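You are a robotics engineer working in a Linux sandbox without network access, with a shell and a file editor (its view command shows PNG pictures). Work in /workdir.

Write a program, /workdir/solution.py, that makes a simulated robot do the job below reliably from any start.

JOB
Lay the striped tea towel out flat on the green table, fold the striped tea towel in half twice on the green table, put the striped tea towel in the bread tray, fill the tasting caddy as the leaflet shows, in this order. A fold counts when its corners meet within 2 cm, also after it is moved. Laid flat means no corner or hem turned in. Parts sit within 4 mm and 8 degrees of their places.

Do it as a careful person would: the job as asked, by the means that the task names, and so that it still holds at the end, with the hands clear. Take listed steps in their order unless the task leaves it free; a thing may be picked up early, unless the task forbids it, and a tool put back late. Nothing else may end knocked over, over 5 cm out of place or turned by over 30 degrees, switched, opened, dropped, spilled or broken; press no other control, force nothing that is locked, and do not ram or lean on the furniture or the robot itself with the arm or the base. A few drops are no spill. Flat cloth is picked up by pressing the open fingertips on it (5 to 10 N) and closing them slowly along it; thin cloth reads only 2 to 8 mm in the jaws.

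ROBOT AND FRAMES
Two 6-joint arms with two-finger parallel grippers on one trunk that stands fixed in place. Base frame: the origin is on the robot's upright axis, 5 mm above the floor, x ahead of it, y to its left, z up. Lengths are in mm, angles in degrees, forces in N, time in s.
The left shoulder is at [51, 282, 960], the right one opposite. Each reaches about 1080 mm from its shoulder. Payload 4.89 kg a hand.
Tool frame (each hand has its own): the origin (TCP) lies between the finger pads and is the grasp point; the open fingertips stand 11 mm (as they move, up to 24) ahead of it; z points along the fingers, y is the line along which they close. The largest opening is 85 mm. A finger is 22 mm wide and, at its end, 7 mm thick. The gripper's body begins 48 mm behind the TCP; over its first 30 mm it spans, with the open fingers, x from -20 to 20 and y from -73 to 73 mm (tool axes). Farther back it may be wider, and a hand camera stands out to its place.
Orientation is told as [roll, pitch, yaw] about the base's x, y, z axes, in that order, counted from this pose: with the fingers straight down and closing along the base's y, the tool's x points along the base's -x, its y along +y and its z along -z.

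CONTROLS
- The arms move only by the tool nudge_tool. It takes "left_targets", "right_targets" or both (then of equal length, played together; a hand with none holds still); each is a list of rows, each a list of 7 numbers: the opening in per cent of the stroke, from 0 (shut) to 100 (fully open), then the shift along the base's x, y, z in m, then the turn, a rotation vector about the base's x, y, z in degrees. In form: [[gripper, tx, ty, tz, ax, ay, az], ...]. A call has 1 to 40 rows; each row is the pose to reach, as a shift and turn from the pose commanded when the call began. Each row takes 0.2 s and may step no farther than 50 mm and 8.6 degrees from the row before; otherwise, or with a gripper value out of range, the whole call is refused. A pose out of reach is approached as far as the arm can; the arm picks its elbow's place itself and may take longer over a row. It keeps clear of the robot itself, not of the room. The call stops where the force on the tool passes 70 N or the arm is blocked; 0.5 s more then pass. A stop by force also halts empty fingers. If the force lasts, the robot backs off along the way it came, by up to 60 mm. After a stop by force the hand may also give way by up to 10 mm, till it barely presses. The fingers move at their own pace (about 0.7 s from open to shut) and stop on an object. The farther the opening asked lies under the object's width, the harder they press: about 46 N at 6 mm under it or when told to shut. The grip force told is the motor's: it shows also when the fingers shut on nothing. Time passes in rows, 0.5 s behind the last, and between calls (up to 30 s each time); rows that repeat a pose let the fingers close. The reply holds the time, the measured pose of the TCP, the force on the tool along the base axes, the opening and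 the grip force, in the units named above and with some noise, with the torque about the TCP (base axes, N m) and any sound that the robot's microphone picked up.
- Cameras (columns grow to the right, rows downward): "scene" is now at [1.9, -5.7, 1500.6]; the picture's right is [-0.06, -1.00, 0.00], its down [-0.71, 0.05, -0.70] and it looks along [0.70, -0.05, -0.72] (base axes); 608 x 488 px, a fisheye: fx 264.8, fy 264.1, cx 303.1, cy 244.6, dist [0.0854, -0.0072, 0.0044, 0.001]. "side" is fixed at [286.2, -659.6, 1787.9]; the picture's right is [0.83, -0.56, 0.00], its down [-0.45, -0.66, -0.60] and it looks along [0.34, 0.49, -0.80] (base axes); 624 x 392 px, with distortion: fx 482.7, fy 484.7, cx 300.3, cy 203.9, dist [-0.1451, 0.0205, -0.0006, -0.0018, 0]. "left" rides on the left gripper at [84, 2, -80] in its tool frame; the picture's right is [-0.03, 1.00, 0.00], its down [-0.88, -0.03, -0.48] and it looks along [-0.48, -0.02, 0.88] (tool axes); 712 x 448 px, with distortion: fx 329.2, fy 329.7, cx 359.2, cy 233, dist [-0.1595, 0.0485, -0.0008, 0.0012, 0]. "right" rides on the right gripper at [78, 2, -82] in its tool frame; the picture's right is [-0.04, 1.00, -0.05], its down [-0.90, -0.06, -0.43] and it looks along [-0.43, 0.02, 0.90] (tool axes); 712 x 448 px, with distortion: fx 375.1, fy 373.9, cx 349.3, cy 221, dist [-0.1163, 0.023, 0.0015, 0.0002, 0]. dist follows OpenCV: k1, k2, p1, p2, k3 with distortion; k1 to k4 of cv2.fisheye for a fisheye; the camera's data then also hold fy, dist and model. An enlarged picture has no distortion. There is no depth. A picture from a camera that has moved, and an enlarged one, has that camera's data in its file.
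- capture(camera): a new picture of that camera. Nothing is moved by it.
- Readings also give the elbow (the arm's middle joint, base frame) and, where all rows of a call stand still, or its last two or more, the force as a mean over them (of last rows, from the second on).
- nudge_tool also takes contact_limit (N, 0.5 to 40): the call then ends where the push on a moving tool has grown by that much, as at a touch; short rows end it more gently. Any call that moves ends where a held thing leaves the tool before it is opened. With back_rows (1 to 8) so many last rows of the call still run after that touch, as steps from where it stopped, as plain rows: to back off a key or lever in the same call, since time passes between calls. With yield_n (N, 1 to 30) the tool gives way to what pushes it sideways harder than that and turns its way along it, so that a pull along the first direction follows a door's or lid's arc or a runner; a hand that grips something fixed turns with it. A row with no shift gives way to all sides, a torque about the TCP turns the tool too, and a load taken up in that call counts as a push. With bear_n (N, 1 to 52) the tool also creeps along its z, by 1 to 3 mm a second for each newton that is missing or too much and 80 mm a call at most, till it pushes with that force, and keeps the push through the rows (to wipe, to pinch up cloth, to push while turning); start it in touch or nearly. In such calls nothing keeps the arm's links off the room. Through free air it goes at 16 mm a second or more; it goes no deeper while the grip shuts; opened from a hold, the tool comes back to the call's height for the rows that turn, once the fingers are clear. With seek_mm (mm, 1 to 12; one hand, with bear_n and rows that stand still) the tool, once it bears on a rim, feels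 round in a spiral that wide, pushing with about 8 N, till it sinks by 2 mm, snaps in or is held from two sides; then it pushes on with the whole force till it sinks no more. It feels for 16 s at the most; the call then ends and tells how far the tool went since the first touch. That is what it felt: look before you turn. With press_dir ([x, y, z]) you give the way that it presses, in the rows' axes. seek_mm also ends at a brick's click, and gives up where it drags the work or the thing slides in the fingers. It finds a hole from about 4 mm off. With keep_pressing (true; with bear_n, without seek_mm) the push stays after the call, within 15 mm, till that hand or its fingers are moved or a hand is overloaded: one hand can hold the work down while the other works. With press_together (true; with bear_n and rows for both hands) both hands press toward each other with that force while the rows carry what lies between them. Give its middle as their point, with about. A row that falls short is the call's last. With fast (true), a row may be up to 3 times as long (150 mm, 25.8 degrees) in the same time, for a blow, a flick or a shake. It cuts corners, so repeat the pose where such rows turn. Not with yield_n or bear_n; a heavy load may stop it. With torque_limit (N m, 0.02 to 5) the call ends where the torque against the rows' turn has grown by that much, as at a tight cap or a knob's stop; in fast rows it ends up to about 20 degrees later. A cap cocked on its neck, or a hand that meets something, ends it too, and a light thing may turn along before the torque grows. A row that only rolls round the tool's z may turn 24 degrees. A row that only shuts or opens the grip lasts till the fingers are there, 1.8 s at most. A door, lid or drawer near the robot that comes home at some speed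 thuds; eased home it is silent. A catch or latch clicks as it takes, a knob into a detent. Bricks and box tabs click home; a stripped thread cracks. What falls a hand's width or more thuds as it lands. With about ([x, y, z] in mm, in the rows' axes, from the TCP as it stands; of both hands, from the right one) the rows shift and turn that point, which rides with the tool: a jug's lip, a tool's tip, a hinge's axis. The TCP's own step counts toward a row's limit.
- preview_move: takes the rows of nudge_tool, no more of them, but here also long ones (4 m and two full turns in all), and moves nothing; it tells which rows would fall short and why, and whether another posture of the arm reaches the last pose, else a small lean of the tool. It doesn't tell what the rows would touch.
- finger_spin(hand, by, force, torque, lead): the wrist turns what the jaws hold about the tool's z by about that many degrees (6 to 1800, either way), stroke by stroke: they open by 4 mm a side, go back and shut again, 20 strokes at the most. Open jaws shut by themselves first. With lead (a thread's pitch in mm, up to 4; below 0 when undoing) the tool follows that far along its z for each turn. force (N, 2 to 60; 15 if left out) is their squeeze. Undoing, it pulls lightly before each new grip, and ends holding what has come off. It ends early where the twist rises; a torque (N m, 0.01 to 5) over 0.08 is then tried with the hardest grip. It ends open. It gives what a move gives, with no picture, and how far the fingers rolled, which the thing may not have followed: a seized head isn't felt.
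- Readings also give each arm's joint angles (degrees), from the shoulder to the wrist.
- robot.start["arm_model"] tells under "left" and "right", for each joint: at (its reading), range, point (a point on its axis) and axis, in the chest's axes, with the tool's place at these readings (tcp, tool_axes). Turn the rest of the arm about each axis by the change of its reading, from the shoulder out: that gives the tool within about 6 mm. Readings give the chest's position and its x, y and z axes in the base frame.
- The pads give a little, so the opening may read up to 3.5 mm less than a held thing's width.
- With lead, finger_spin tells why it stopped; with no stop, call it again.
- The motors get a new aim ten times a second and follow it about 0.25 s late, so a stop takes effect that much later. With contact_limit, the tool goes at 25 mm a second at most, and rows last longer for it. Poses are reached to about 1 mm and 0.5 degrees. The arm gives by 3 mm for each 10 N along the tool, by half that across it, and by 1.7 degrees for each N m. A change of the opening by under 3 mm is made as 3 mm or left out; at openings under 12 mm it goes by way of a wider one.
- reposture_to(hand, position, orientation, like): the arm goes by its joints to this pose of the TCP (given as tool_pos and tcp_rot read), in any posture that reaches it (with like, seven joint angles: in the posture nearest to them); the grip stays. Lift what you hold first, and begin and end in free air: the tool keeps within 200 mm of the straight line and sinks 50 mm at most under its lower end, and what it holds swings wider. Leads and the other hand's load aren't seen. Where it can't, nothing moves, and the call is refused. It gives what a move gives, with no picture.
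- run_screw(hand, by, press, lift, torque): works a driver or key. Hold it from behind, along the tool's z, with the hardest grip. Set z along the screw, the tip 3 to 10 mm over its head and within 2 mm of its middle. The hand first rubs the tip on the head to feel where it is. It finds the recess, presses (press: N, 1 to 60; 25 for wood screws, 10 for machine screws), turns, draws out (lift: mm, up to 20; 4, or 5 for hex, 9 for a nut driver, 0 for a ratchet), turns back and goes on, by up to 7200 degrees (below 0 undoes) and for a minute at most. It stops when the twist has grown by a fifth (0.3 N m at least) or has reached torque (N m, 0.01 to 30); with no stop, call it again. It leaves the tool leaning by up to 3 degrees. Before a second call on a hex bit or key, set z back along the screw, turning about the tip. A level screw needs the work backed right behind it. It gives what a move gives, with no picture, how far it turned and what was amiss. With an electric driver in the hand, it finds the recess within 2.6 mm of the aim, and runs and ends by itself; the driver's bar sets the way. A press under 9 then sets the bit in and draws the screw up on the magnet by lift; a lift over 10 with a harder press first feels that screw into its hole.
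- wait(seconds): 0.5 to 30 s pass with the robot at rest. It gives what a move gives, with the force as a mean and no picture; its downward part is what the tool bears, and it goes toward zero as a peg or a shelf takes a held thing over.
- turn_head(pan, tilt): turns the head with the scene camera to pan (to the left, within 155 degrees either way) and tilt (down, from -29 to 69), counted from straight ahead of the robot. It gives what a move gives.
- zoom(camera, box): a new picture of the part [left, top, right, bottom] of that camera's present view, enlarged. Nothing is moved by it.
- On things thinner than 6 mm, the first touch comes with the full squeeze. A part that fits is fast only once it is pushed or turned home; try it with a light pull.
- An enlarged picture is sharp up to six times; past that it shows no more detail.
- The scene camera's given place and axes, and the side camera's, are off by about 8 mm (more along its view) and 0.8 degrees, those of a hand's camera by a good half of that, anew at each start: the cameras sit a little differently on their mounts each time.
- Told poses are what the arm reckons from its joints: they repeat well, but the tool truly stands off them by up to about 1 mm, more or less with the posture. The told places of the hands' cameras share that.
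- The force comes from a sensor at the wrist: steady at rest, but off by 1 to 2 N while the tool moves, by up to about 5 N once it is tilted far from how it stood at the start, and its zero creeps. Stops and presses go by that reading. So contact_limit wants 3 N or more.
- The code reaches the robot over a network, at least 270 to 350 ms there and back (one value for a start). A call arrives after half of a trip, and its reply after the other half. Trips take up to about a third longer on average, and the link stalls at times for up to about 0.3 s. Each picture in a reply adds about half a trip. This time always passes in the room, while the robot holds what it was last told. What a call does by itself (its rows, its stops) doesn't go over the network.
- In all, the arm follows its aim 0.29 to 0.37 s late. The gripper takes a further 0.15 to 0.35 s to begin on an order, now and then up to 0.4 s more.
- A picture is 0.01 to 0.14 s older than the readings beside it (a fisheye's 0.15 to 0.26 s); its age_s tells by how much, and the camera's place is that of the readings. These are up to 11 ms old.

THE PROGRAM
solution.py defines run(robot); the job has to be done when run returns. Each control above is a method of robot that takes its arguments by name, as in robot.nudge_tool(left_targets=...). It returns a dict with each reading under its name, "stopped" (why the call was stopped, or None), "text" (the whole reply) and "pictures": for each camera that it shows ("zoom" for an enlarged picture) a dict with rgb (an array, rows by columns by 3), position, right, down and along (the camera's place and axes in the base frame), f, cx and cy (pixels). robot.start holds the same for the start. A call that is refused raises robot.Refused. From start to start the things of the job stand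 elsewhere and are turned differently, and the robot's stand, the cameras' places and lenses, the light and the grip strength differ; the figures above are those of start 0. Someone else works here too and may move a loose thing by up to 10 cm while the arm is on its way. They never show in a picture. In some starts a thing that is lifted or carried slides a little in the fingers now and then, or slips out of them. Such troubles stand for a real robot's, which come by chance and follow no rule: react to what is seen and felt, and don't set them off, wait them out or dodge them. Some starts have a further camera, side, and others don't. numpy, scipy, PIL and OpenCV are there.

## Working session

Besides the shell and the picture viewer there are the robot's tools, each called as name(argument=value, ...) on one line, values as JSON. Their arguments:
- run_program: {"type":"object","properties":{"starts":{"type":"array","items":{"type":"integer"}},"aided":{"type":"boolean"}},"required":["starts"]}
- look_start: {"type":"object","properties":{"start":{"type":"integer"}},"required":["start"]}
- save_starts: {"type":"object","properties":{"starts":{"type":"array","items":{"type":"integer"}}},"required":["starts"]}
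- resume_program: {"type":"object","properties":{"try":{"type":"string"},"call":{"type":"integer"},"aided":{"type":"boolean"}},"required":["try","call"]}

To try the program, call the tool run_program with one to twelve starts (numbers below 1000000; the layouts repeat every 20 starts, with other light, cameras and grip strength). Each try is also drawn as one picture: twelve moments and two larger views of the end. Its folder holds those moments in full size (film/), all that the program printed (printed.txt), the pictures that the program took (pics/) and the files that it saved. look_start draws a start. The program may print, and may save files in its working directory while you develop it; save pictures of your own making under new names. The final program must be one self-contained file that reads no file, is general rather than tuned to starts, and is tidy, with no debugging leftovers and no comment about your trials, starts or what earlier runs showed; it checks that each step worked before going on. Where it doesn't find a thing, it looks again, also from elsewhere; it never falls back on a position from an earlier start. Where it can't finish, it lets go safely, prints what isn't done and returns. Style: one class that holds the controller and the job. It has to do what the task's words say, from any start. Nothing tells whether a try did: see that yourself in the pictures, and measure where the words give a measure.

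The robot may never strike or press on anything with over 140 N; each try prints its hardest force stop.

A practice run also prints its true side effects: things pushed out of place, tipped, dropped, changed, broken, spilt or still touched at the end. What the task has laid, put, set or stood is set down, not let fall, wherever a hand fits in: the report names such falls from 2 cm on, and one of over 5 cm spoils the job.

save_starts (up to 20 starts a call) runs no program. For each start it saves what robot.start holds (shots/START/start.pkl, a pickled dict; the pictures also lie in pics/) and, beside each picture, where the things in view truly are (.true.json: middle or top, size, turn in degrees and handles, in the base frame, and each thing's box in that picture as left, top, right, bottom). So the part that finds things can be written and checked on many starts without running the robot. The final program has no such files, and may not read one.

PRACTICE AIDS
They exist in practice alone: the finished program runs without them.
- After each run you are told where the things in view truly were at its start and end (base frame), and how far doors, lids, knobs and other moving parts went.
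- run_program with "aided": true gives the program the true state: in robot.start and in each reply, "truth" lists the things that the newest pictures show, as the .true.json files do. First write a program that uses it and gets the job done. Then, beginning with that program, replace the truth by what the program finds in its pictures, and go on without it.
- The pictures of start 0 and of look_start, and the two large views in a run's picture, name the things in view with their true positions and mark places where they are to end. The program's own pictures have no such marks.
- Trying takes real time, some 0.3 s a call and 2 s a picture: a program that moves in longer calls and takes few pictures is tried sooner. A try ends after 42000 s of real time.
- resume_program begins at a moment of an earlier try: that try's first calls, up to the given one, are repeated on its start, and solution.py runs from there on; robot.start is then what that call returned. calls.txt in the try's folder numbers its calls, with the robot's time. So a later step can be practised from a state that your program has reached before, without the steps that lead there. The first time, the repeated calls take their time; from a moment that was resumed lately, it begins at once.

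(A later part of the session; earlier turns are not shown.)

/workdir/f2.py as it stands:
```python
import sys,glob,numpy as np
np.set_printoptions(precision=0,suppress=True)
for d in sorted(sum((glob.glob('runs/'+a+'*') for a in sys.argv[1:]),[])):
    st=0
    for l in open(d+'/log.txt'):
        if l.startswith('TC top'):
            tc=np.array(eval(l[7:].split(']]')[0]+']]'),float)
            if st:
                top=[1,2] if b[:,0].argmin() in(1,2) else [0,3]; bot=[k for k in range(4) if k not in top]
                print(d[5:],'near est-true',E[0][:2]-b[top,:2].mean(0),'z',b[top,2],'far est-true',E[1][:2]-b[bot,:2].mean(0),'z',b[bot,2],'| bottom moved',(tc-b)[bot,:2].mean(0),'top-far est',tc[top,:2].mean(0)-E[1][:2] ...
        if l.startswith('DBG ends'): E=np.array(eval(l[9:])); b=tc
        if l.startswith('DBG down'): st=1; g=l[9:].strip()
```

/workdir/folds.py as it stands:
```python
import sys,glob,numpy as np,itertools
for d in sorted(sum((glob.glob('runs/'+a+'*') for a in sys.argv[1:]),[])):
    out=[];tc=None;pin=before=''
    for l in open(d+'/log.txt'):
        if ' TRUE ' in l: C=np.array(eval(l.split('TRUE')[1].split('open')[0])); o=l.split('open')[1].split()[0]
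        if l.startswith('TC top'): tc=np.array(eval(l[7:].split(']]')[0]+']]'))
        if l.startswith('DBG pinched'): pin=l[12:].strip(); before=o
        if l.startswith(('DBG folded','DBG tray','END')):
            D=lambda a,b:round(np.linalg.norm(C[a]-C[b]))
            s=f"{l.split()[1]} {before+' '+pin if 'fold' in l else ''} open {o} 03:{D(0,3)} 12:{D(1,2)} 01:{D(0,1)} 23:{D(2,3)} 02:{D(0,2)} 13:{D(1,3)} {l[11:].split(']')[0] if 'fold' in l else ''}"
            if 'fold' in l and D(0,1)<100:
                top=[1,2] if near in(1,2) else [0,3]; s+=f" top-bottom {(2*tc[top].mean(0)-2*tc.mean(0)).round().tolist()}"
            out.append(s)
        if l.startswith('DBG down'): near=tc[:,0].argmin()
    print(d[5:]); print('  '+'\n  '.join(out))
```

run_program(starts=[71,72,73,74,75,76,77,78,79,80,87,89], aided=true)

```text
start 71: the program ran to its end; ended at 891 s after 352 calls; force stops 0; side effects: none; picture: runs/059_start71/film.png
truly, at the start (base frame, mm): striped tea towel middle [740.0, 143.0, 761.0], its own corners [[847.0, 173.0, 742.0], [702.0, 237.0, 740.0], [665.0, 146.0, 750.0], [774.0, 183.0, 768.0]], 18% lying open; green table top [859.0, 172.0, 739.0], turned -84.0 degrees; bread tray top [821.0, 489.0, 744.0], turned -81.0 degrees; strawberry jam jar middle [720.0, -10.0, 761.0], turned 158.0 degrees; spoon pot middle [836.0, 35.0, 763.0], turned 136.0 degrees; marmalade jar middle [730.0, -253.0, 761.0], turned 178.0 degrees; spoon pot middle [942.0, -155.0, 763.0], turned -166.0 degrees; blueberry jam jar middle [639.0, -179.0, 761.0], turned -148.0 degrees; spoon pot middle [952.0, -218.0, 763.0], turned -138.0 degrees; bread tray middle [821.0, 489.0, 754.0], turned -81.0 degrees; collar middle [707.0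, -587.0, 746.0], turned 157.0 degrees; green tea mini bagel middle [698.0, -464.0, 750.0], turned 82.0 degrees; folded yellow t-shirt middle [734.0, 739.0, 788.0]
truly, at the end (base frame, mm): striped tea towel middle [817.0, 492.0, 749.0], its own corners [[705.0, 540.0, 748.0], [709.0, 545.0, 750.0], [708.0, 539.0, 750.0], [708.0, 539.0, 745.0]], 26% lying open; green table top [859.0, 172.0, 739.0], turned -84.0 degrees; bread tray top [821.0, 489.0, 744.0], turned -81.0 degrees; strawberry jam jar middle [814.0, -107.0, 773.0], turned -171.0 degrees; spoon pot middle [869.0, -222.0, 776.0], turned 139.0 degrees; marmalade jar middle [814.0, -164.0, 773.0], turned -147.0 degrees; spoon pot middle [871.0, -109.0, 776.0], turned -122.0 degrees; blueberry jam jar middle [813.0, -222.0, 773.0], turned -116.0 degrees; spoon pot middle [870.0, -165.0, 776.0], turned -53.0 degrees; green tea mini bagel middle [698.0, -464.0, 750.0], turned 82.0 degrees; collar middle [707.0, -587.0, 746.0], turned 157.0 degrees; plain mini bagel middle [674.0, -335.0, 750.0], turned -132.0 degrees; folded yellow t-shirt middle [734.0, 739.0, 788.0]; collar middle [715.0, -721.0, 746.0], turned 160.0 degrees; collar middle [772.0, -633.0, 746.0], turned -151.0 degrees

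start 72: the program ran to its end; ended at 1177 s after 453 calls; force stops 0; side effects: none; picture: runs/059_start72/film.png
truly, at the start (base frame, mm): striped tea towel middle [774.0, 44.0, 761.0], its own corners [[884.0, 17.0, 740.0], [787.0, 8.0, 740.0], [627.0, 6.0, 740.0], [735.0, 89.0, 767.0]], 21% lying open; green table top [867.0, 81.0, 739.0], turned -88.0 degrees; bread tray top [785.0, 396.0, 745.0], turned -97.0 degrees; strawberry jam jar middle [948.0, -168.0, 762.0], turned 168.0 degrees; spoon pot middle [805.0, -65.0, 765.0], turned 164.0 degrees; marmalade jar middle [682.0, -178.0, 762.0], turned 175.0 degrees; spoon pot middle [657.0, -316.0, 765.0], turned -175.0 degrees; blueberry jam jar middle [720.0, -94.0, 762.0], turned -162.0 degrees; spoon pot middle [952.0, -334.0, 765.0], turned 161.0 degrees; plain mini bagel middle [675.0, -408.0, 751.0], turned -89.0 degrees; cocoa mini bagel middle [765.0, -437.0, 751.0], turned -75.0 degrees; tasting caddy middle [813.0, -253.0, 751.0], turned -92.0 degrees; bread tray middle [785.0, 396.0, 755.0], turned -97.0 degrees; dowel middle [912.0, -411.0, 821.0], turned -151.0 degrees; green tea mini bagel middle [666.0, -534.0, 751.0], turned 48.0 degrees; plain mini bagel middle [789.0, -538.0, 751.0], turned -171.0 degrees
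truly, at the end (base frame, mm): striped tea towel middle [774.0, 401.0, 750.0], its own corners [[683.0, 477.0, 752.0], [692.0, 471.0, 759.0], [681.0, 472.0, 760.0], [685.0, 478.0, 749.0]], 26% lying open; green table top [867.0, 81.0, 739.0], turned -88.0 degrees; bread tray top [785.0, 396.0, 745.0], turned -97.0 degrees; strawberry jam jar middle [789.0, -192.0, 774.0], turned 169.0 degrees; spoon pot middle [843.0, -312.0, 777.0], turned 66.0 degrees; marmalade jar middle [786.0, -251.0, 774.0], turned -152.0 degrees; spoon pot middle [846.0, -253.0, 777.0], turned -101.0 degrees; blueberry jam jar middle [785.0, -309.0, 774.0], turned -165.0 degrees; spoon pot middle [848.0, -194.0, 777.0], turned -127.0 degrees; green tea mini bagel middle [666.0, -534.0, 751.0], turned 48.0 degrees; plain mini bagel middle [675.0, -408.0, 751.0], turned -89.0 degrees; collar middle [649.0, -728.0, 747.0], turned -138.0 degrees; collar middle [716.0, -648.0, 747.0], turned 165.0 degrees; folded yellow t-shirt middle [784.0, 655.0, 788.0]; cocoa mini bagel middle [765.0, -437.0, 751.0], turned -75.0 degrees; plain mini bagel middle [789.0, -538.0, 751.0], turned -171.0 degrees

start 73: the program ran to its end; ended at 2134 s after 786 calls; force stops 0; side effects: none; picture: runs/059_start73/film.png
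truly, at the start (base frame, mm): striped tea towel middle [786.0, 7.0, 769.0], its own corners [[880.0, -36.0, 749.0], [855.0, 19.0, 763.0], [639.0, -32.0, 749.0], [732.0, 42.0, 785.0]], 19% lying open; green table top [880.0, 28.0, 748.0], turned -91.0 degrees; bread tray top [806.0, 307.0, 753.0], turned -109.0 degrees; strawberry jam jar middle [671.0, -154.0, 769.0], turned 174.0 degrees; spoon pot middle [862.0, -173.0, 772.0], turned 146.0 degrees; marmalade jar middle [698.0, -251.0, 769.0], turned -173.0 degrees; spoon pot middle [938.0, -208.0, 772.0], turned -143.0 degrees; blueberry jam jar middle [638.0, -339.0, 769.0], turned 167.0 degrees; spoon pot middle [941.0, -350.0, 772.0], turned 153.0 degrees; bread tray middle [806.0, 307.0, 764.0], turned -109.0 degrees; tasting caddy middle [821.0, -314.0, 759.0], turned -80.0 degrees; plain mini bagel middle [632.0, -477.0, 760.0], turned -136.0 degrees; dowel middle [848.0, -501.0, 824.0], turned -172.0 degrees; cocoa mini bagel middle [722.0, -546.0, 760.0], turned -43.0 degrees; green tea mini bagel middle [644.0, -569.0, 760.0], turned 26.0 degrees; dowel middle [855.0, -549.0, 824.0], turned -172.0 degrees
truly, at the end (base frame, mm): striped tea towel middle [711.0, 362.0, 758.0], its own corners [[680.0, 474.0, 760.0], [678.0, 476.0, 754.0], [679.0, 474.0, 757.0], [683.0, 476.0, 758.0]], 25% lying open; green table top [880.0, 28.0, 748.0], turned -91.0 degrees; bread tray top [709.0, 348.0, 753.0], turned -137.0 degrees; strawberry jam jar middle [786.0, -265.0, 781.0], turned 162.0 degrees; spoon pot middle [841.0, -254.0, 783.0], turned 171.0 degrees; marmalade jar middle [797.0, -318.0, 781.0], turned -130.0 degrees; spoon pot middle [860.0, -362.0, 783.0], turned -173.0 degrees; blueberry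 jam jar middle [806.0, -373.0, 781.0], turned 136.0 degrees; spoon pot middle [850.0, -309.0, 783.0], turned 115.0 degrees; plain mini bagel middle [632.0, -477.0, 760.0], turned -136.0 degrees; green tea mini bagel middle [644.0, -569.0, 760.0], turned 26.0 degrees; cocoa mini bagel middle [722.0, -546.0, 760.0], turned -43.0 degrees; collar middle [631.0, -725.0, 756.0], turned 140.0 degrees; plain mini bagel middle [727.0, -627.0, 760.0], turned -180.0 degrees; bread tray middle [709.0, 348.0, 764.0], turned -137.0 degrees; dowel middle [848.0, -501.0, 824.0], turned -172.0 degrees

start 74: the program ran to its end; ended at 3016 s after 1135 calls; force stops 0; side effects: none; picture: runs/059_start74/film.png
truly, at the start (base frame, mm): striped tea towel middle [766.0, 110.0, 756.0], its own corners [[878.0, 96.0, 737.0], [835.0, 136.0, 737.0], [641.0, 77.0, 737.0], [768.0, 145.0, 756.0]], 19% lying open; green table top [855.0, 155.0, 736.0], turned -83.0 degrees; bread tray top [812.0, 384.0, 741.0], turned -127.0 degrees; strawberry jam jar middle [954.0, -149.0, 757.0], turned -133.0 degrees; spoon pot middle [944.0, -220.0, 759.0], turned -154.0 degrees; marmalade jar middle [845.0, -36.0, 757.0], turned 179.0 degrees; spoon pot middle [649.0, -59.0, 759.0], turned -172.0 degrees; blueberry jam jar middle [682.0, -187.0, 757.0], turned -164.0 degrees; spoon pot middle [743.0, -180.0, 759.0], turned -176.0 degrees; bread tray middle [812.0, 384.0, 752.0], turned -127.0 degrees; plain mini bagel middle [673.0, -355.0, 747.0], turned -84.0 degrees; tasting caddy middle [845.0, -177.0, 747.0], turned -89.0 degrees
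truly, at the end (base frame, mm): striped tea towel middle [816.0, 426.0, 745.0], its own corners [[773.0, 537.0, 744.0], [775.0, 535.0, 753.0], [774.0, 538.0, 756.0], [773.0, 535.0, 742.0]], 25% lying open; green table top [855.0, 155.0, 736.0], turned -83.0 degrees; bread tray top [817.0, 407.0, 741.0], turned -130.0 degrees; strawberry jam jar middle [959.0, -142.0, 753.0], turned -86.0 degrees; spoon pot middle [872.0, -124.0, 770.0], turned -167.0 degrees; marmalade jar middle [723.0, -274.0, 757.0], turned 166.0 degrees; spoon pot middle [875.0, -229.0, 770.0], turned 84.0 degrees; blueberry jam jar middle [682.0, -187.0, 757.0], turned -164.0 degrees; spoon pot middle [874.0, -176.0, 770.0], turned -128.0 degrees; green tea mini bagel middle [710.0, -495.0, 747.0], turned 22.0 degrees; plain mini bagel middle [673.0, -355.0, 747.0], turned -84.0 degrees; folded yellow t-shirt middle [723.0, 720.0, 785.0]; collar middle [747.0, -587.0, 744.0], turned -162.0 degrees; folded yellow t-shirt middle [729.0, 720.0, 765.0]; collar middle [728.0, -690.0, 744.0], turned 171.0 degrees; folded yellow t-shirt middle [722.0, 725.0, 746.0]
Stopped, since not all the parts sit in the caddy. Not done: fill the tasting caddy.

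start 75: the program ran to its end; ended at 997 s after 386 calls; force stops 0; side effects: none; picture: runs/059_start75/film.png
truly, at the start (base frame, mm): striped tea towel middle [772.0, -7.0, 764.0], its own corners [[893.0, -10.0, 746.0], [808.0, 34.0, 746.0], [624.0, -47.0, 746.0], [756.0, 28.0, 794.0]], 20% lying open; green table top [872.0, -2.0, 745.0], turned -95.0 degrees; bread tray top [780.0, 226.0, 750.0], turned -98.0 degrees; strawberry jam jar middle [909.0, -389.0, 765.0], turned 171.0 degrees; spoon pot middle [613.0, -152.0, 767.0], turned 173.0 degrees; marmalade jar middle [774.0, -129.0, 765.0], turned -171.0 degrees; spoon pot middle [914.0, -280.0, 767.0], turned 154.0 degrees; blueberry jam jar middle [597.0, -292.0, 765.0], turned 172.0 degrees; spoon pot middle [682.0, -280.0, 767.0], turned 176.0 degrees; tasting caddy middle [787.0, -326.0, 755.0], turned -108.0 degrees; cocoa mini bagel middle [689.0, -495.0, 755.0], turned -101.0 degrees; plain mini bagel middle [588.0, -493.0, 755.0], turned -148.0 degrees; bread tray middle [780.0, 226.0, 760.0], turned -98.0 degrees; plain mini bagel middle [727.0, -571.0, 755.0], turned -137.0 degrees; dowel middle [892.0, -555.0, 824.0], turned 148.0 degrees; dowel middle [867.0, -601.0, 824.0], turned 148.0 degrees
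truly, at the end (base frame, mm): striped tea towel middle [768.0, 249.0, 754.0], its own corners [[675.0, 323.0, 759.0], [674.0, 325.0, 751.0], [676.0, 328.0, 752.0], [677.0, 323.0, 756.0]], 24% lying open; green table top [872.0, -2.0, 745.0], turned -95.0 degrees; bread tray top [781.0, 240.0, 750.0], turned -98.0 degrees; strawberry jam jar middle [781.0, -269.0, 776.0], turned 171.0 degrees; spoon pot middle [798.0, -387.0, 779.0], turned 79.0 degrees; marmalade jar middle [764.0, -319.0, 776.0], turned 155.0 degrees; spoon pot middle [830.0, -285.0, 779.0], turned 155.0 degrees; blueberry jam jar middle [747.0, -369.0, 776.0], turned -167.0 degrees; spoon pot middle [814.0, -335.0, 779.0], turned -150.0 degrees; plain mini bagel middle [588.0, -493.0, 755.0], turned -148.0 degrees; green tea mini bagel middle [588.0, -594.0, 755.0], turned 83.0 degrees; collar middle [586.0, -675.0, 753.0], turned -142.0 degrees; cocoa mini bagel middle [689.0, -495.0, 755.0], turned -101.0 degrees; plain mini bagel middle [727.0, -571.0, 755.0], turned -137.0 degrees; dowel middle [839.0, -640.0, 824.0], turned 148.0 degrees; collar middle [562.0, -835.0, 753.0], turned 169.0 degrees

start 76: the program ran to its end; ended at 1111 s after 410 calls; force stops 0; side effects: none; picture: runs/059_start76/film.png
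truly, at the start (base frame, mm): striped tea towel middle [726.0, 75.0, 753.0], its own corners [[863.0, 91.0, 733.0], [743.0, 96.0, 732.0], [710.0, 29.0, 732.0], [719.0, 108.0, 771.0]], 20% lying open; green table top [864.0, 100.0, 731.0], turned -86.0 degrees; bread tray top [801.0, 326.0, 736.0], turned -76.0 degrees; strawberry jam jar middle [662.0, -114.0, 752.0], turned -144.0 degrees; spoon pot middle [860.0, -21.0, 755.0], turned -166.0 degrees; marmalade jar middle [724.0, -147.0, 752.0], turned -175.0 degrees; spoon pot middle [974.0, -150.0, 755.0], turned -180.0 degrees; blueberry jam jar middle [737.0, -216.0, 752.0], turned 176.0 degrees; spoon pot middle [950.0, -234.0, 755.0], turned -175.0 degrees; plain mini bagel middle [643.0, -392.0, 743.0], turned -151.0 degrees; cocoa mini bagel middle [791.0, -420.0, 743.0], turned -81.0 degrees; green tea mini bagel middle [680.0, -525.0, 743.0], turned 54.0 degrees; tasting caddy middle [833.0, -238.0, 742.0], turned -96.0 degrees; plain mini bagel middle [776.0, -551.0, 743.0], turned -140.0 degrees; dowel middle [943.0, -516.0, 811.0], turned 145.0 degrees; dowel middle [972.0, -474.0, 811.0], turned 145.0 degrees
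truly, at the end (base frame, mm): striped tea towel middle [794.0, 347.0, 741.0], its own corners [[682.0, 382.0, 745.0], [679.0, 380.0, 738.0], [679.0, 381.0, 739.0], [681.0, 387.0, 743.0]], 26% lying open; green table top [864.0, 100.0, 731.0], turned -86.0 degrees; bread tray top [798.0, 344.0, 736.0], turned -76.0 degrees; strawberry jam jar middle [813.0, -182.0, 764.0], turned -133.0 degrees; spoon pot middle [857.0, -295.0, 766.0], turned 106.0 degrees; marmalade jar middle [808.0, -236.0, 764.0], turned 156.0 degrees; spoon pot middle [863.0, -241.0, 766.0], turned -134.0 degrees; blueberry jam jar middle [803.0, -290.0, 764.0], turned -151.0 degrees; spoon pot middle [868.0, -187.0, 766.0], turned -171.0 degrees; green tea mini bagel middle [680.0, -525.0, 743.0], turned 54.0 degrees; plain mini bagel middle [643.0, -392.0, 743.0], turned -151.0 degrees; folded yellow t-shirt middle [723.0, 690.0, 780.0]; folded yellow t-shirt middle [729.0, 687.0, 760.0]; collar middle [718.0, -663.0, 739.0], turned -167.0 degrees; collar middle [670.0, -742.0, 739.0], turned -157.0 degrees; folded yellow t-shirt middle [725.0, 694.0, 741.0]

start 77: the program ran to its end; ended at 1006 s after 401 calls; force stops 0; side effects: none; picture: runs/059_start77/film.png
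truly, at the start (base frame, mm): striped tea towel middle [819.0, -79.0, 761.0], its own corners [[928.0, -133.0, 742.0], [878.0, -109.0, 742.0], [660.0, -79.0, 742.0], [805.0, -26.0, 756.0]], 22% lying open; green table top [882.0, -52.0, 741.0], turned -96.0 degrees; bread tray top [832.0, 249.0, 746.0], turned -67.0 degrees; strawberry jam jar middle [900.0, -428.0, 764.0], turned 166.0 degrees; spoon pot middle [626.0, -406.0, 767.0], turned -170.0 degrees; marmalade jar middle [653.0, -235.0, 764.0], turned 158.0 degrees; spoon pot middle [910.0, -354.0, 767.0], turned -163.0 degrees; blueberry jam jar middle [631.0, -322.0, 764.0], turned 178.0 degrees; spoon pot middle [888.0, -222.0, 767.0], turned -178.0 degrees; plain mini bagel middle [615.0, -516.0, 753.0], turned -126.0 degrees; dowel middle [788.0, -630.0, 821.0], turned 126.0 degrees; cocoa mini bagel middle [722.0, -559.0, 753.0], turned -83.0 degrees; dowel middle [828.0, -605.0, 821.0], turned 126.0 degrees; plain mini bagel middle [685.0, -642.0, 753.0], turned 152.0 degrees; green tea mini bagel middle [587.0, -643.0, 753.0], turned 8.0 degrees; dowel middle [868.0, -577.0, 821.0], turned 126.0 degrees
truly, at the end (base frame, mm): striped tea towel middle [823.0, 251.0, 750.0], its own corners [[701.0, 265.0, 749.0], [705.0, 269.0, 758.0], [708.0, 267.0, 757.0], [705.0, 263.0, 747.0]], 26% lying open; green table top [882.0, -52.0, 741.0], turned -96.0 degrees; bread tray top [832.0, 249.0, 746.0], turned -67.0 degrees; strawberry jam jar middle [764.0, -302.0, 777.0], turned 177.0 degrees; spoon pot middle [816.0, -426.0, 780.0], turned 139.0 degrees; marmalade jar middle [760.0, -362.0, 777.0], turned -175.0 degrees; spoon pot middle [825.0, -306.0, 780.0], turned -159.0 degrees; blueberry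 jam jar middle [755.0, -421.0, 777.0], turned 128.0 degrees; spoon pot middle [821.0, -366.0, 780.0], turned 124.0 degrees; plain mini bagel middle [615.0, -516.0, 753.0], turned -126.0 degrees; green tea mini bagel middle [587.0, -643.0, 753.0], turned 8.0 degrees; collar middle [571.0, -736.0, 749.0], turned 151.0 degrees; plain mini bagel middle [685.0, -642.0, 753.0], turned 152.0 degrees; cocoa mini bagel middle [722.0, -559.0, 753.0], turned -83.0 degrees; dowel middle [788.0, -630.0, 821.0], turned 126.0 degrees; dowel middle [828.0, -605.0, 821.0], turned 126.0 degrees

start 78: the program ran to its end; ended at 1072 s after 420 calls; force stops 0; side effects: none; picture: runs/059_start78/film.png
truly, at the start (base frame, mm): striped tea towel middle [777.0, 68.0, 767.0], its own corners [[897.0, 78.0, 748.0], [808.0, 113.0, 748.0], [634.0, 13.0, 748.0], [756.0, 102.0, 796.0]], 20% lying open; green table top [875.0, 84.0, 747.0], turned -89.0 degrees; bread tray top [832.0, 305.0, 752.0], turned -40.0 degrees; strawberry jam jar middle [769.0, -78.0, 770.0], turned -179.0 degrees; spoon pot middle [978.0, -132.0, 773.0], turned -140.0 degrees; marmalade jar middle [649.0, -251.0, 770.0], turned 150.0 degrees; spoon pot middle [934.0, -218.0, 773.0], turned -142.0 degrees; blueberry jam jar middle [634.0, -329.0, 770.0], turned -149.0 degrees; spoon pot middle [1053.0, -334.0, 773.0], turned -164.0 degrees; plain mini bagel middle [635.0, -407.0, 758.0], turned -106.0 degrees; tasting caddy middle [829.0, -254.0, 759.0], turned -59.0 degrees; cocoa mini bagel middle [745.0, -471.0, 758.0], turned -27.0 degrees; green tea mini bagel middle [656.0, -543.0, 758.0], turned 2.0 degrees; dowel middle [923.0, -453.0, 822.0], turned 174.0 degrees; bread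 tray middle [832.0, 305.0, 762.0], turned -40.0 degrees; dowel middle [915.0, -498.0, 822.0], turned 174.0 degrees
truly, at the end (base frame, mm): striped tea towel middle [819.0, 339.0, 757.0], its own corners [[706.0, 296.0, 761.0], [716.0, 291.0, 753.0], [710.0, 291.0, 755.0], [707.0, 297.0, 758.0]], 25% lying open; green table top [875.0, 84.0, 747.0], turned -89.0 degrees; bread tray top [827.0, 338.0, 752.0], turned -38.0 degrees; strawberry jam jar middle [775.0, -217.0, 783.0], turned 171.0 degrees; spoon pot middle [857.0, -238.0, 786.0], turned 170.0 degrees; marmalade jar middle [806.0, -268.0, 783.0], turned 126.0 degrees; spoon pot middle [826.0, -187.0, 786.0], turned -138.0 degrees; blueberry jam jar middle [835.0, -318.0, 783.0], turned -171.0 degrees; spoon pot middle [887.0, -289.0, 786.0], turned 180.0 degrees; green tea mini bagel middle [656.0, -543.0, 758.0], turned 2.0 degrees; plain mini bagel middle [635.0, -407.0, 758.0], turned -106.0 degrees; collar middle [689.0, -616.0, 755.0], turned 142.0 degrees; cocoa mini bagel middle [745.0, -471.0, 758.0], turned -27.0 degrees; folded yellow t-shirt middle [800.0, 659.0, 796.0]; collar middle [668.0, -776.0, 755.0], turned -119.0 degrees

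start 79: the program ran to its end; ended at 1541 s after 572 calls; force stops 0; side effects: none; picture: runs/059_start79/film.png
truly, at the start (base frame, mm): striped tea towel middle [780.0, 21.0, 757.0], its own corners [[863.0, 33.0, 755.0], [838.0, 64.0, 759.0], [640.0, -31.0, 735.0], [763.0, 54.0, 753.0]], 18% lying open; green table top [881.0, 33.0, 734.0], turned -90.0 degrees; bread tray top [883.0, 256.0, 740.0], turned -110.0 degrees; strawberry jam jar middle [925.0, -302.0, 755.0], turned 150.0 degrees; spoon pot middle [652.0, -252.0, 757.0], turned -173.0 degrees; marmalade jar middle [918.0, -116.0, 755.0], turned -145.0 degrees; spoon pot middle [677.0, -339.0, 757.0], turned -153.0 degrees; blueberry jam jar middle [960.0, -225.0, 755.0], turned 166.0 degrees; spoon pot middle [769.0, -141.0, 757.0], turned 175.0 degrees; plain mini bagel middle [693.0, -472.0, 746.0], turned -113.0 degrees; tasting caddy middle [823.0, -301.0, 745.0], turned -108.0 degrees; cocoa mini bagel middle [772.0, -503.0, 746.0], turned -28.0 degrees; bread tray middle [883.0, 256.0, 750.0], turned -110.0 degrees; green tea mini bagel middle [648.0, -575.0, 746.0], turned 54.0 degrees; dowel middle [906.0, -494.0, 809.0], turned -170.0 degrees
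truly, at the end (base frame, mm): striped tea towel middle [872.0, 298.0, 746.0], its own corners [[811.0, 399.0, 742.0], [809.0, 394.0, 765.0], [808.0, 401.0, 745.0], [808.0, 395.0, 744.0]], 26% lying open; green table top [881.0, 33.0, 734.0], turned -90.0 degrees; bread tray top [887.0, 287.0, 740.0], turned -111.0 degrees; strawberry jam jar middle [817.0, -243.0, 767.0], turned -175.0 degrees; spoon pot middle [851.0, -311.0, 769.0], turned -141.0 degrees; marmalade jar middle [800.0, -294.0, 767.0], turned -133.0 degrees; spoon pot middle [867.0, -260.0, 769.0], turned 131.0 degrees; blueberry jam jar middle [784.0, -345.0, 767.0], turned -151.0 degrees; spoon pot middle [834.0, -361.0, 769.0], turned 88.0 degrees; green tea mini bagel middle [648.0, -575.0, 746.0], turned 54.0 degrees; plain mini bagel middle [693.0, -472.0, 746.0], turned -113.0 degrees; collar middle [677.0, -692.0, 742.0], turned 156.0 degrees; cocoa mini bagel middle [772.0, -503.0, 746.0], turned -28.0 degrees; collar middle [639.0, -791.0, 742.0], turned 158.0 degrees

start 80: the program ran to its end; ended at 1337 s after 531 calls; force stops 0; side effects: none; picture: runs/059_start80/film.png
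truly, at the start (base frame, mm): striped tea towel middle [772.0, 56.0, 761.0], its own corners [[882.0, 35.0, 736.0], [822.0, 92.0, 739.0], [730.0, -36.0, 736.0], [674.0, 41.0, 758.0]], 15% lying open; green table top [872.0, 38.0, 735.0], turned -92.0 degrees; bread tray top [768.0, 340.0, 740.0], turned -126.0 degrees; strawberry jam jar middle [692.0, -264.0, 757.0], turned -157.0 degrees; spoon pot middle [850.0, -169.0, 759.0], turned 168.0 degrees; marmalade jar middle [652.0, -214.0, 757.0], turned -177.0 degrees; spoon pot middle [916.0, -262.0, 759.0], turned -167.0 degrees; blueberry jam jar middle [685.0, -122.0, 757.0], turned -146.0 degrees; spoon pot middle [934.0, -337.0, 759.0], turned -165.0 degrees; bread tray middle [768.0, 340.0, 750.0], turned -126.0 degrees; collar middle [632.0, -658.0, 742.0], turned -168.0 degrees; collar middle [589.0, -791.0, 742.0], turned 173.0 degrees; green tea mini bagel middle [638.0, -569.0, 747.0], turned 57.0 degrees; plain mini bagel middle [601.0, -485.0, 747.0], turned -170.0 degrees; folded yellow t-shirt middle [829.0, 616.0, 784.0]; folded yellow t-shirt middle [836.0, 615.0, 764.0]
truly, at the end (base frame, mm): striped tea towel middle [762.0, 352.0, 745.0], its own corners [[710.0, 460.0, 745.0], [719.0, 463.0, 747.0], [716.0, 464.0, 749.0], [711.0, 459.0, 741.0]], 26% lying open; green table top [872.0, 38.0, 735.0], turned -92.0 degrees; bread tray top [768.0, 340.0, 740.0], turned -126.0 degrees; strawberry jam jar middle [784.0, -240.0, 769.0], turned -97.0 degrees; spoon pot middle [834.0, -355.0, 771.0], turned 92.0 degrees; marmalade jar middle [781.0, -296.0, 769.0], turned -157.0 degrees; spoon pot middle [839.0, -243.0, 771.0], turned -165.0 degrees; blueberry jam jar middle [715.0, -377.0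, 753.0], turned -171.0 degrees; spoon pot middle [837.0, -299.0, 771.0], turned -112.0 degrees; plain mini bagel middle [601.0, -485.0, 747.0], turned -170.0 degrees; green tea mini bagel middle [638.0, -569.0, 747.0], turned 57.0 degrees; collar middle [632.0, -658.0, 742.0], turned -168.0 degrees; cocoa mini bagel middle [725.0, -485.0, 747.0], turned -84.0 degrees; plain mini bagel middle [761.0, -569.0, 747.0], turned -140.0 degrees; collar middle [589.0, -791.0, 742.0], turned 173.0 degrees
Stopped, since not all the parts sit in the caddy. Not done: fill the tasting caddy.

start 87: the program ran to its end; ended at 878 s after 337 calls; force stops 0; side effects: none; picture: runs/059_start87/film.png
truly, at the start (base frame, mm): striped tea towel middle [770.0, -120.0, 747.0], its own corners [[891.0, -66.0, 741.0], [789.0, -95.0, 732.0], [660.0, -137.0, 732.0], [789.0, -89.0, 774.0]], 19% lying open; green table top [901.0, -70.0, 731.0], turned -95.0 degrees; bread tray top [857.0, 142.0, 736.0], turned -86.0 degrees; strawberry jam jar middle [618.0, -327.0, 751.0], turned 173.0 degrees; spoon pot middle [921.0, -249.0, 754.0], turned 158.0 degrees; marmalade jar middle [986.0, -453.0, 751.0], turned 148.0 degrees; spoon pot middle [923.0, -354.0, 754.0], turned 163.0 degrees; blueberry jam jar middle [668.0, -420.0, 751.0], turned 176.0 degrees; spoon pot middle [690.0, -204.0, 754.0], turned 173.0 degrees; plain mini bagel middle [621.0, -528.0, 742.0], turned -133.0 degrees; green tea mini bagel middle [628.0, -678.0, 742.0], turned 71.0 degrees; cocoa mini bagel middle [758.0, -581.0, 742.0], turned -60.0 degrees; tasting caddy middle [821.0, -390.0, 741.0], turned -66.0 degrees; bread tray middle [857.0, 142.0, 747.0], turned -86.0 degrees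; plain mini bagel middle [744.0, -670.0, 742.0], turned -173.0 degrees
truly, at the end (base frame, mm): striped tea towel middle [846.0, 181.0, 740.0], its own corners [[739.0, 237.0, 739.0], [744.0, 238.0, 748.0], [742.0, 236.0, 749.0], [743.0, 237.0, 737.0]], 26% lying open; green table top [901.0, -70.0, 731.0], turned -95.0 degrees; bread tray top [858.0, 174.0, 736.0], turned -87.0 degrees; strawberry jam jar middle [777.0, -351.0, 763.0], turned 168.0 degrees; spoon pot middle [870.0, -427.0, 765.0], turned 126.0 degrees; marmalade jar middle [799.0, -400.0, 763.0], turned -139.0 degrees; spoon pot middle [825.0, -329.0, 765.0], turned 166.0 degrees; blueberry jam jar middle [820.0, -449.0, 763.0], turned 74.0 degrees; spoon pot middle [847.0, -378.0, 765.0], turned 137.0 degrees; plain mini bagel middle [621.0, -528.0, 742.0], turned -133.0 degrees; green tea mini bagel middle [628.0, -678.0, 742.0], turned 71.0 degrees; cocoa mini bagel middle [758.0, -581.0, 742.0], turned -60.0 degrees; plain mini bagel middle [744.0, -670.0, 742.0], turned -173.0 degrees

start 89: the program ran to its end; ended at 919 s after 358 calls; force stops 0; side effects: none; picture: runs/059_start89/film.png
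truly, at the start (base frame, mm): striped tea towel middle [781.0, -25.0, 768.0], its own corners [[867.0, -9.0, 746.0], [777.0, 74.0, 745.0], [735.0, -33.0, 745.0], [807.0, -13.0, 806.0]], 19% lying open; green table top [876.0, 36.0, 744.0], turned -90.0 degrees; bread tray top [833.0, 290.0, 749.0], turned -103.0 degrees; strawberry jam jar middle [658.0, -263.0, 766.0], turned -161.0 degrees; spoon pot middle [978.0, -167.0, 769.0], turned -168.0 degrees; marmalade jar middle [693.0, -345.0, 766.0], turned 147.0 degrees; spoon pot middle [980.0, -223.0, 769.0], turned -173.0 degrees; blueberry jam jar middle [749.0, -153.0, 766.0], turned 174.0 degrees; spoon pot middle [926.0, -363.0, 769.0], turned 169.0 degrees; plain mini bagel middle [651.0, -436.0, 756.0], turned -110.0 degrees; bread tray middle [833.0, 290.0, 758.0], turned -103.0 degrees; cocoa mini bagel middle [767.0, -474.0, 756.0], turned -51.0 degrees; dowel middle [904.0, -490.0, 822.0], turned -167.0 degrees; tasting caddy middle [832.0, -286.0, 756.0], turned -141.0 degrees; green tea mini bagel middle [647.0, -563.0, 756.0], turned 82.0 degrees; dowel middle [910.0, -544.0, 822.0], turned -167.0 degrees
truly, at the end (base frame, mm): striped tea towel middle [828.0, 313.0, 754.0], its own corners [[741.0, 401.0, 756.0], [745.0, 395.0, 753.0], [744.0, 401.0, 750.0], [739.0, 392.0, 760.0]], 26% lying open; green table top [876.0, 36.0, 744.0], turned -90.0 degrees; bread tray top [835.0, 309.0, 749.0], turned -103.0 degrees; strawberry jam jar middle [860.0, -229.0, 779.0], turned 178.0 degrees; spoon pot middle [807.0, -347.0, 781.0], turned 62.0 degrees; marmalade jar middle [815.0, -266.0, 779.0], turned 142.0 degrees; spoon pot middle [851.0, -310.0, 781.0], turned -178.0 degrees; blueberry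 jam jar middle [771.0, -302.0, 779.0], turned 156.0 degrees; spoon pot middle [896.0, -274.0, 781.0], turned -134.0 degrees; green tea mini bagel middle [647.0, -563.0, 756.0], turned 82.0 degrees; plain mini bagel middle [651.0, -436.0, 756.0], turned -110.0 degrees; collar middle [658.0, -662.0, 752.0], turned 178.0 degrees; cocoa mini bagel middle [767.0, -474.0, 756.0], turned -51.0 degrees; plain mini bagel middle [790.0, -558.0, 756.0], turned -140.0 degrees; folded yellow t-shirt middle [817.0, 613.0, 793.0]; collar middle [685.0, -763.0, 752.0], turned -163.0 degrees
```

```bash
cd /workdir; python3 folds.py 059 | grep -v "tray " | cut -c1-170; python3 f2.py 059 | cut -c1-240; grep -h -A3 "DBG aloft" runs/059*/log.txt | grep DBG | tr '\n' ' '
```

```text
059_start71
  folded 0.98 [[4.0, 6.5]] open 0.5 03:4 12:2 01:290 23:288 02:289 13:289 [[4.2, 4.3
  folded 0.5 [[2.8, 2.8]] open 0.26 03:3 12:6 01:7 23:5 02:3 13:9 [[6.7, 3.4 top-bottom [4.0, -2.0, 4.0]
  done  open 0.26 03:4 12:6 01:7 23:5 02:4 13:8 
059_start72
  folded 0.97 [[1.9, 2.5]] open 0.51 03:5 12:11 01:281 23:292 02:291 13:282 [[3.1, 5.2
  folded 0.5 [[2.5, 2.5]] open 0.26 03:3 12:10 01:13 23:16 02:14 13:13 [[9.8, 2.4 top-bottom [-5.0, -4.0, 12.0]
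  done  open 0.26 03:4 12:11 01:13 23:13 02:10 13:14 
059_start73
  folded 0.97 [[1.9, 1.9]] open 0.5 03:8 12:5 01:294 23:290 02:297 13:287 [[7.6, 13.1
  folded 0.94 [[1.9, 2.4]] open 0.5 03:2 12:14 01:290 23:290 02:289 13:291 [[14.5, 10.0
  folded 0.98 [[2.9, 1.9]] open 0.5 03:5 12:7 01:295 23:289 02:293 13:291 [[8.4, 8.1
  folded 0.48 [[2.4, 2.4]] open 0.26 03:3 12:5 01:8 23:5 02:5 13:8 [[5.1, 6.0 top-bottom [3.0, -3.0, 4.0]
  done  open 0.25 03:4 12:4 01:7 23:5 02:3 13:6 
059_start74
  folded 0.94 [[6.1, 2.9]] open 0.51 03:34 12:12 01:294 23:288 02:282 13:300 [[18.8, 18.1
  folded 0.91 [[2.4, 7.2]] open 0.49 03:14 12:8 01:292 23:284 02:292 13:283 [[11.9, 14.4
  folded 0.99 [[2.9, 7.2]] open 0.5 03:4 12:9 01:290 23:295 02:299 13:286 [[5.2, 9.5
  folded 0.49 [[2.9, 2.9]] open 0.27 03:5 12:6 01:10 23:17 02:14 13:12 [[7.9, 2.9 top-bottom [3.0, -2.0, 12.0]
  done  open 0.25 03:3 12:4 01:9 23:14 02:12 13:11 
059_start75
  folded 0.98 [[2.0, 2.4]] open 0.5 03:6 12:4 01:294 23:291 02:297 13:289 [[5.6, 9.1
  folded 0.5 [[2.4, 2.0]] open 0.26 03:4 12:4 01:12 23:9 02:12 13:10 [[5.0, 6.8 top-bottom [-3.0, -2.0, 10.0]
  done  open 0.24 03:4 12:4 01:8 23:6 02:9 13:6 
059_start76
  folded 0.97 [[2.2, 2.9]] open 0.5 03:5 12:3 01:285 23:290 02:286 13:289 [[5.4, 4.7
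  folded 0.51 [[2.5, 2.5]] open 0.25 03:6 12:2 01:7 23:8 02:6 13:10 [[7.1, 4.1 top-bottom [4.0, -2.0, 6.0]
  done  open 0.26 03:5 12:1 01:8 23:7 02:7 13:9 
059_start77
  folded 0.97 [[2.0, 2.3]] open 0.51 03:6 12:4 01:292 23:288 02:294 13:286 [[5.5, 8.2
  folded 0.5 [[2.3, 2.3]] open 0.26 03:6 12:5 01:9 23:10 02:9 13:12 [[6.6, 5.7 top-bottom [1.0, -4.0, 8.0]
  done  open 0.26 03:5 12:4 01:11 23:11 02:11 13:13 
059_start78
  folded 0.98 [[2.9, 2.9]] open 0.51 03:4 12:7 01:289 23:293 02:296 13:286 [[5.3, 4.9
  folded 0.49 [[2.4, 2.0]] open 0.26 03:5 12:7 01:17 23:8 02:12 13:14 [[3.6, 6.3 top-bottom [8.0, -3.0, 9.0]
  done  open 0.25 03:3 12:6 01:14 23:7 02:9 13:12 
059_start79
  folded 0.94 [[2.7, 2.0]] open 0.48 03:2 12:27 01:283 23:287 02:288 13:282 [[7.9, 12.9
  folded 0.97 [[2.0, 2.0]] open 0.51 03:8 12:8 01:292 23:281 02:289 13:284 [[2.8, 9.6
  folded 0.5 [[2.4, 2.4]] open 0.25 03:6 12:19 01:23 23:7 02:6 13:20 [[5.8, 4.8 top-bottom [0.0, 2.0, 12.0]
  done  open 0.26 03:5 12:21 01:24 23:6 02:5 13:21 
059_start80
  folded 0.98 [[2.8, 2.8]] open 0.5 03:4 12:9 01:287 23:294 02:294 13:287 [[7.7, 9.0
  folded 0.5 [[2.8, 2.8]] open 0.26 03:4 12:6 01:9 23:12 02:9 13:11 [[7.3, 4.6 top-bottom [8.0, -4.0, 4.0]
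  done  open 0.26 03:4 12:4 01:10 23:11 02:8 13:11 
059_start87
  folded 0.98 [[2.3, 2.3]] open 0.49 03:2 12:3 01:289 23:291 02:292 13:288 [[3.3, 6.0
  folded 0.5 [[2.3, 2.3]] open 0.26 03:3 12:4 01:12 23:17 02:15 13:15 [[7.0, 4.6 top-bottom [-1.0, -4.0, 14.0]
  done  open 0.26 03:4 12:3 01:10 23:12 02:10 13:11 
059_start89
  folded 0.96 [[2.1, 2.1]] open 0.52 03:2 12:16 01:284 23:291 02:291 13:284 [[5.3, 7.9
  folded 0.51 [[2.4, 2.4]] open 0.25 03:11 12:7 01:9 23:15 02:6 13:11 [[7.0, 6.1 top-bottom [-2.0, 5.0, 7.0]
  done  open 0.26 03:10 12:7 01:8 23:14 02:7 13:10 
059_start71 near est-true [-5.  4.] z [10.  8.] far est-true [2. 1.] z [5. 3.] | bottom moved [-1.  3.] top-far est [2. 1.] z [6. 6.] top-bot [ 4. -2.] L/R aside [-2.  4.] top moved 3 [[2.8, 2.8]]
059_start72 near est-true [-8.  5.] z [ 2. -1.] far est-true [5. 4.] z [8. 5.] | bottom moved [2. 2.] top-far est [-9. -6.] z [14. 19.] top-bot [-5. -4.] L/R aside [ 0. -1.] top moved -1 [[2.5, 2.5]]
059_start73 near est-true [-3.  7.] z [-8. -1.] far est-true [5. 6.] z [1. 5.] | bottom moved [7. 3.] top-far est [ 5. -6.] z [8. 6.] top-bot [ 3. -3.] L/R aside [-4.  1.] top moved -3 [[2.4, 2.4]]
059_start74 near est-true [-12.   7.] z [ -3. -14.] far est-true [8. 3.] z [2. 1.] | bottom moved [ 3. -0.] top-far est [-2. -5.] z [12. 16.] top-bot [ 3. -2.] L/R aside [-6. -1.] top moved -4 [[2.4, 2.9]]
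059_start75 near est-true [-6.  7.] z [-8.  0.] far est-true [3. 6.] z [1. 2.] | bottom moved [10.  3.] top-far est [ 4. -5.] z [13. 10.] top-bot [-3. -2.] L/R aside [-6.  2.] top moved -4 [[2.0, 2.0]]
059_start76 near est-true [-8.  3.] z [-1.  0.] far est-true [2. 1.] z [1. 2.] | bottom moved [-0.  3.] top-far est [1. 0.] z [8. 7.] top-bot [ 4. -2.] L/R aside [-6.  1.] top moved -2 [[2.5, 2.5]]
059_start77 near est-true [-10.   6.] z [-3. -4.] far est-true [4. 3.] z [3. 1.] | bottom moved [4. 3.] top-far est [ 1. -4.] z [11. 10.] top-bot [ 1. -4.] L/R aside [-5.  1.] top moved -2 [[2.3, 2.3]]
059_start78 near est-true [-5.  6.] z [-6. -3.] far est-true [5. 6.] z [1. 2.] | bottom moved [1. 6.] top-far est [ 4. -3.] z [13.  8.] top-bot [ 8. -3.] L/R aside [-6.  3.] top moved -4 [[2.4, 2.4]]
059_start79 near est-true [-2.  2.] z [-7.  5.] far est-true [3. 2.] z [4. 6.] | bottom moved [8. 0.] top-far est [ 5. -1.] z [25.  7.] top-bot [0. 2.] L/R aside [-0.  3.] top moved 1 [[2.4, 2.4]]
059_start80 near est-true [-4.  4.] z [-1. -5.] far est-true [ 3. -3.] z [5. 1.] | bottom moved [1. 2.] top-far est [ 6. -0.] z [6. 9.] top-bot [ 8. -4.] L/R aside [-5.  0.] top moved -2 [[2.8, 2.8]]
059_start87 near est-true [-9.  7.] z [-11. -15.] far est-true [3. 3.] z [3. 1.] | bottom moved [5. 2.] top-far est [ 1. -5.] z [15. 18.] top-bot [-1. -4.] L/R aside [-2.  0.] top moved 0 [[2.3, 2.3]]
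059_start89 near est-true [-11.   0.] z [-1. -3.] far est-true [4. 3.] z [15.  1.] | bottom moved [4. 2.] top-far est [-2.  3.] z [ 6. 13.] top-bot [-2.  5.] L/R aside [-2.  0.] top moved 1 [[2.4, 2.4]]
DBG aloft [0] DBG aloft [0] DBG aloft [0] DBG aloft [0.0] DBG aloft [0.0] DBG aloft [0] DBG aloft [0] DBG aloft [0] DBG aloft [2.0] DBG aloft [0] DBG aloft [0.0] DBG aloft [0] 
```

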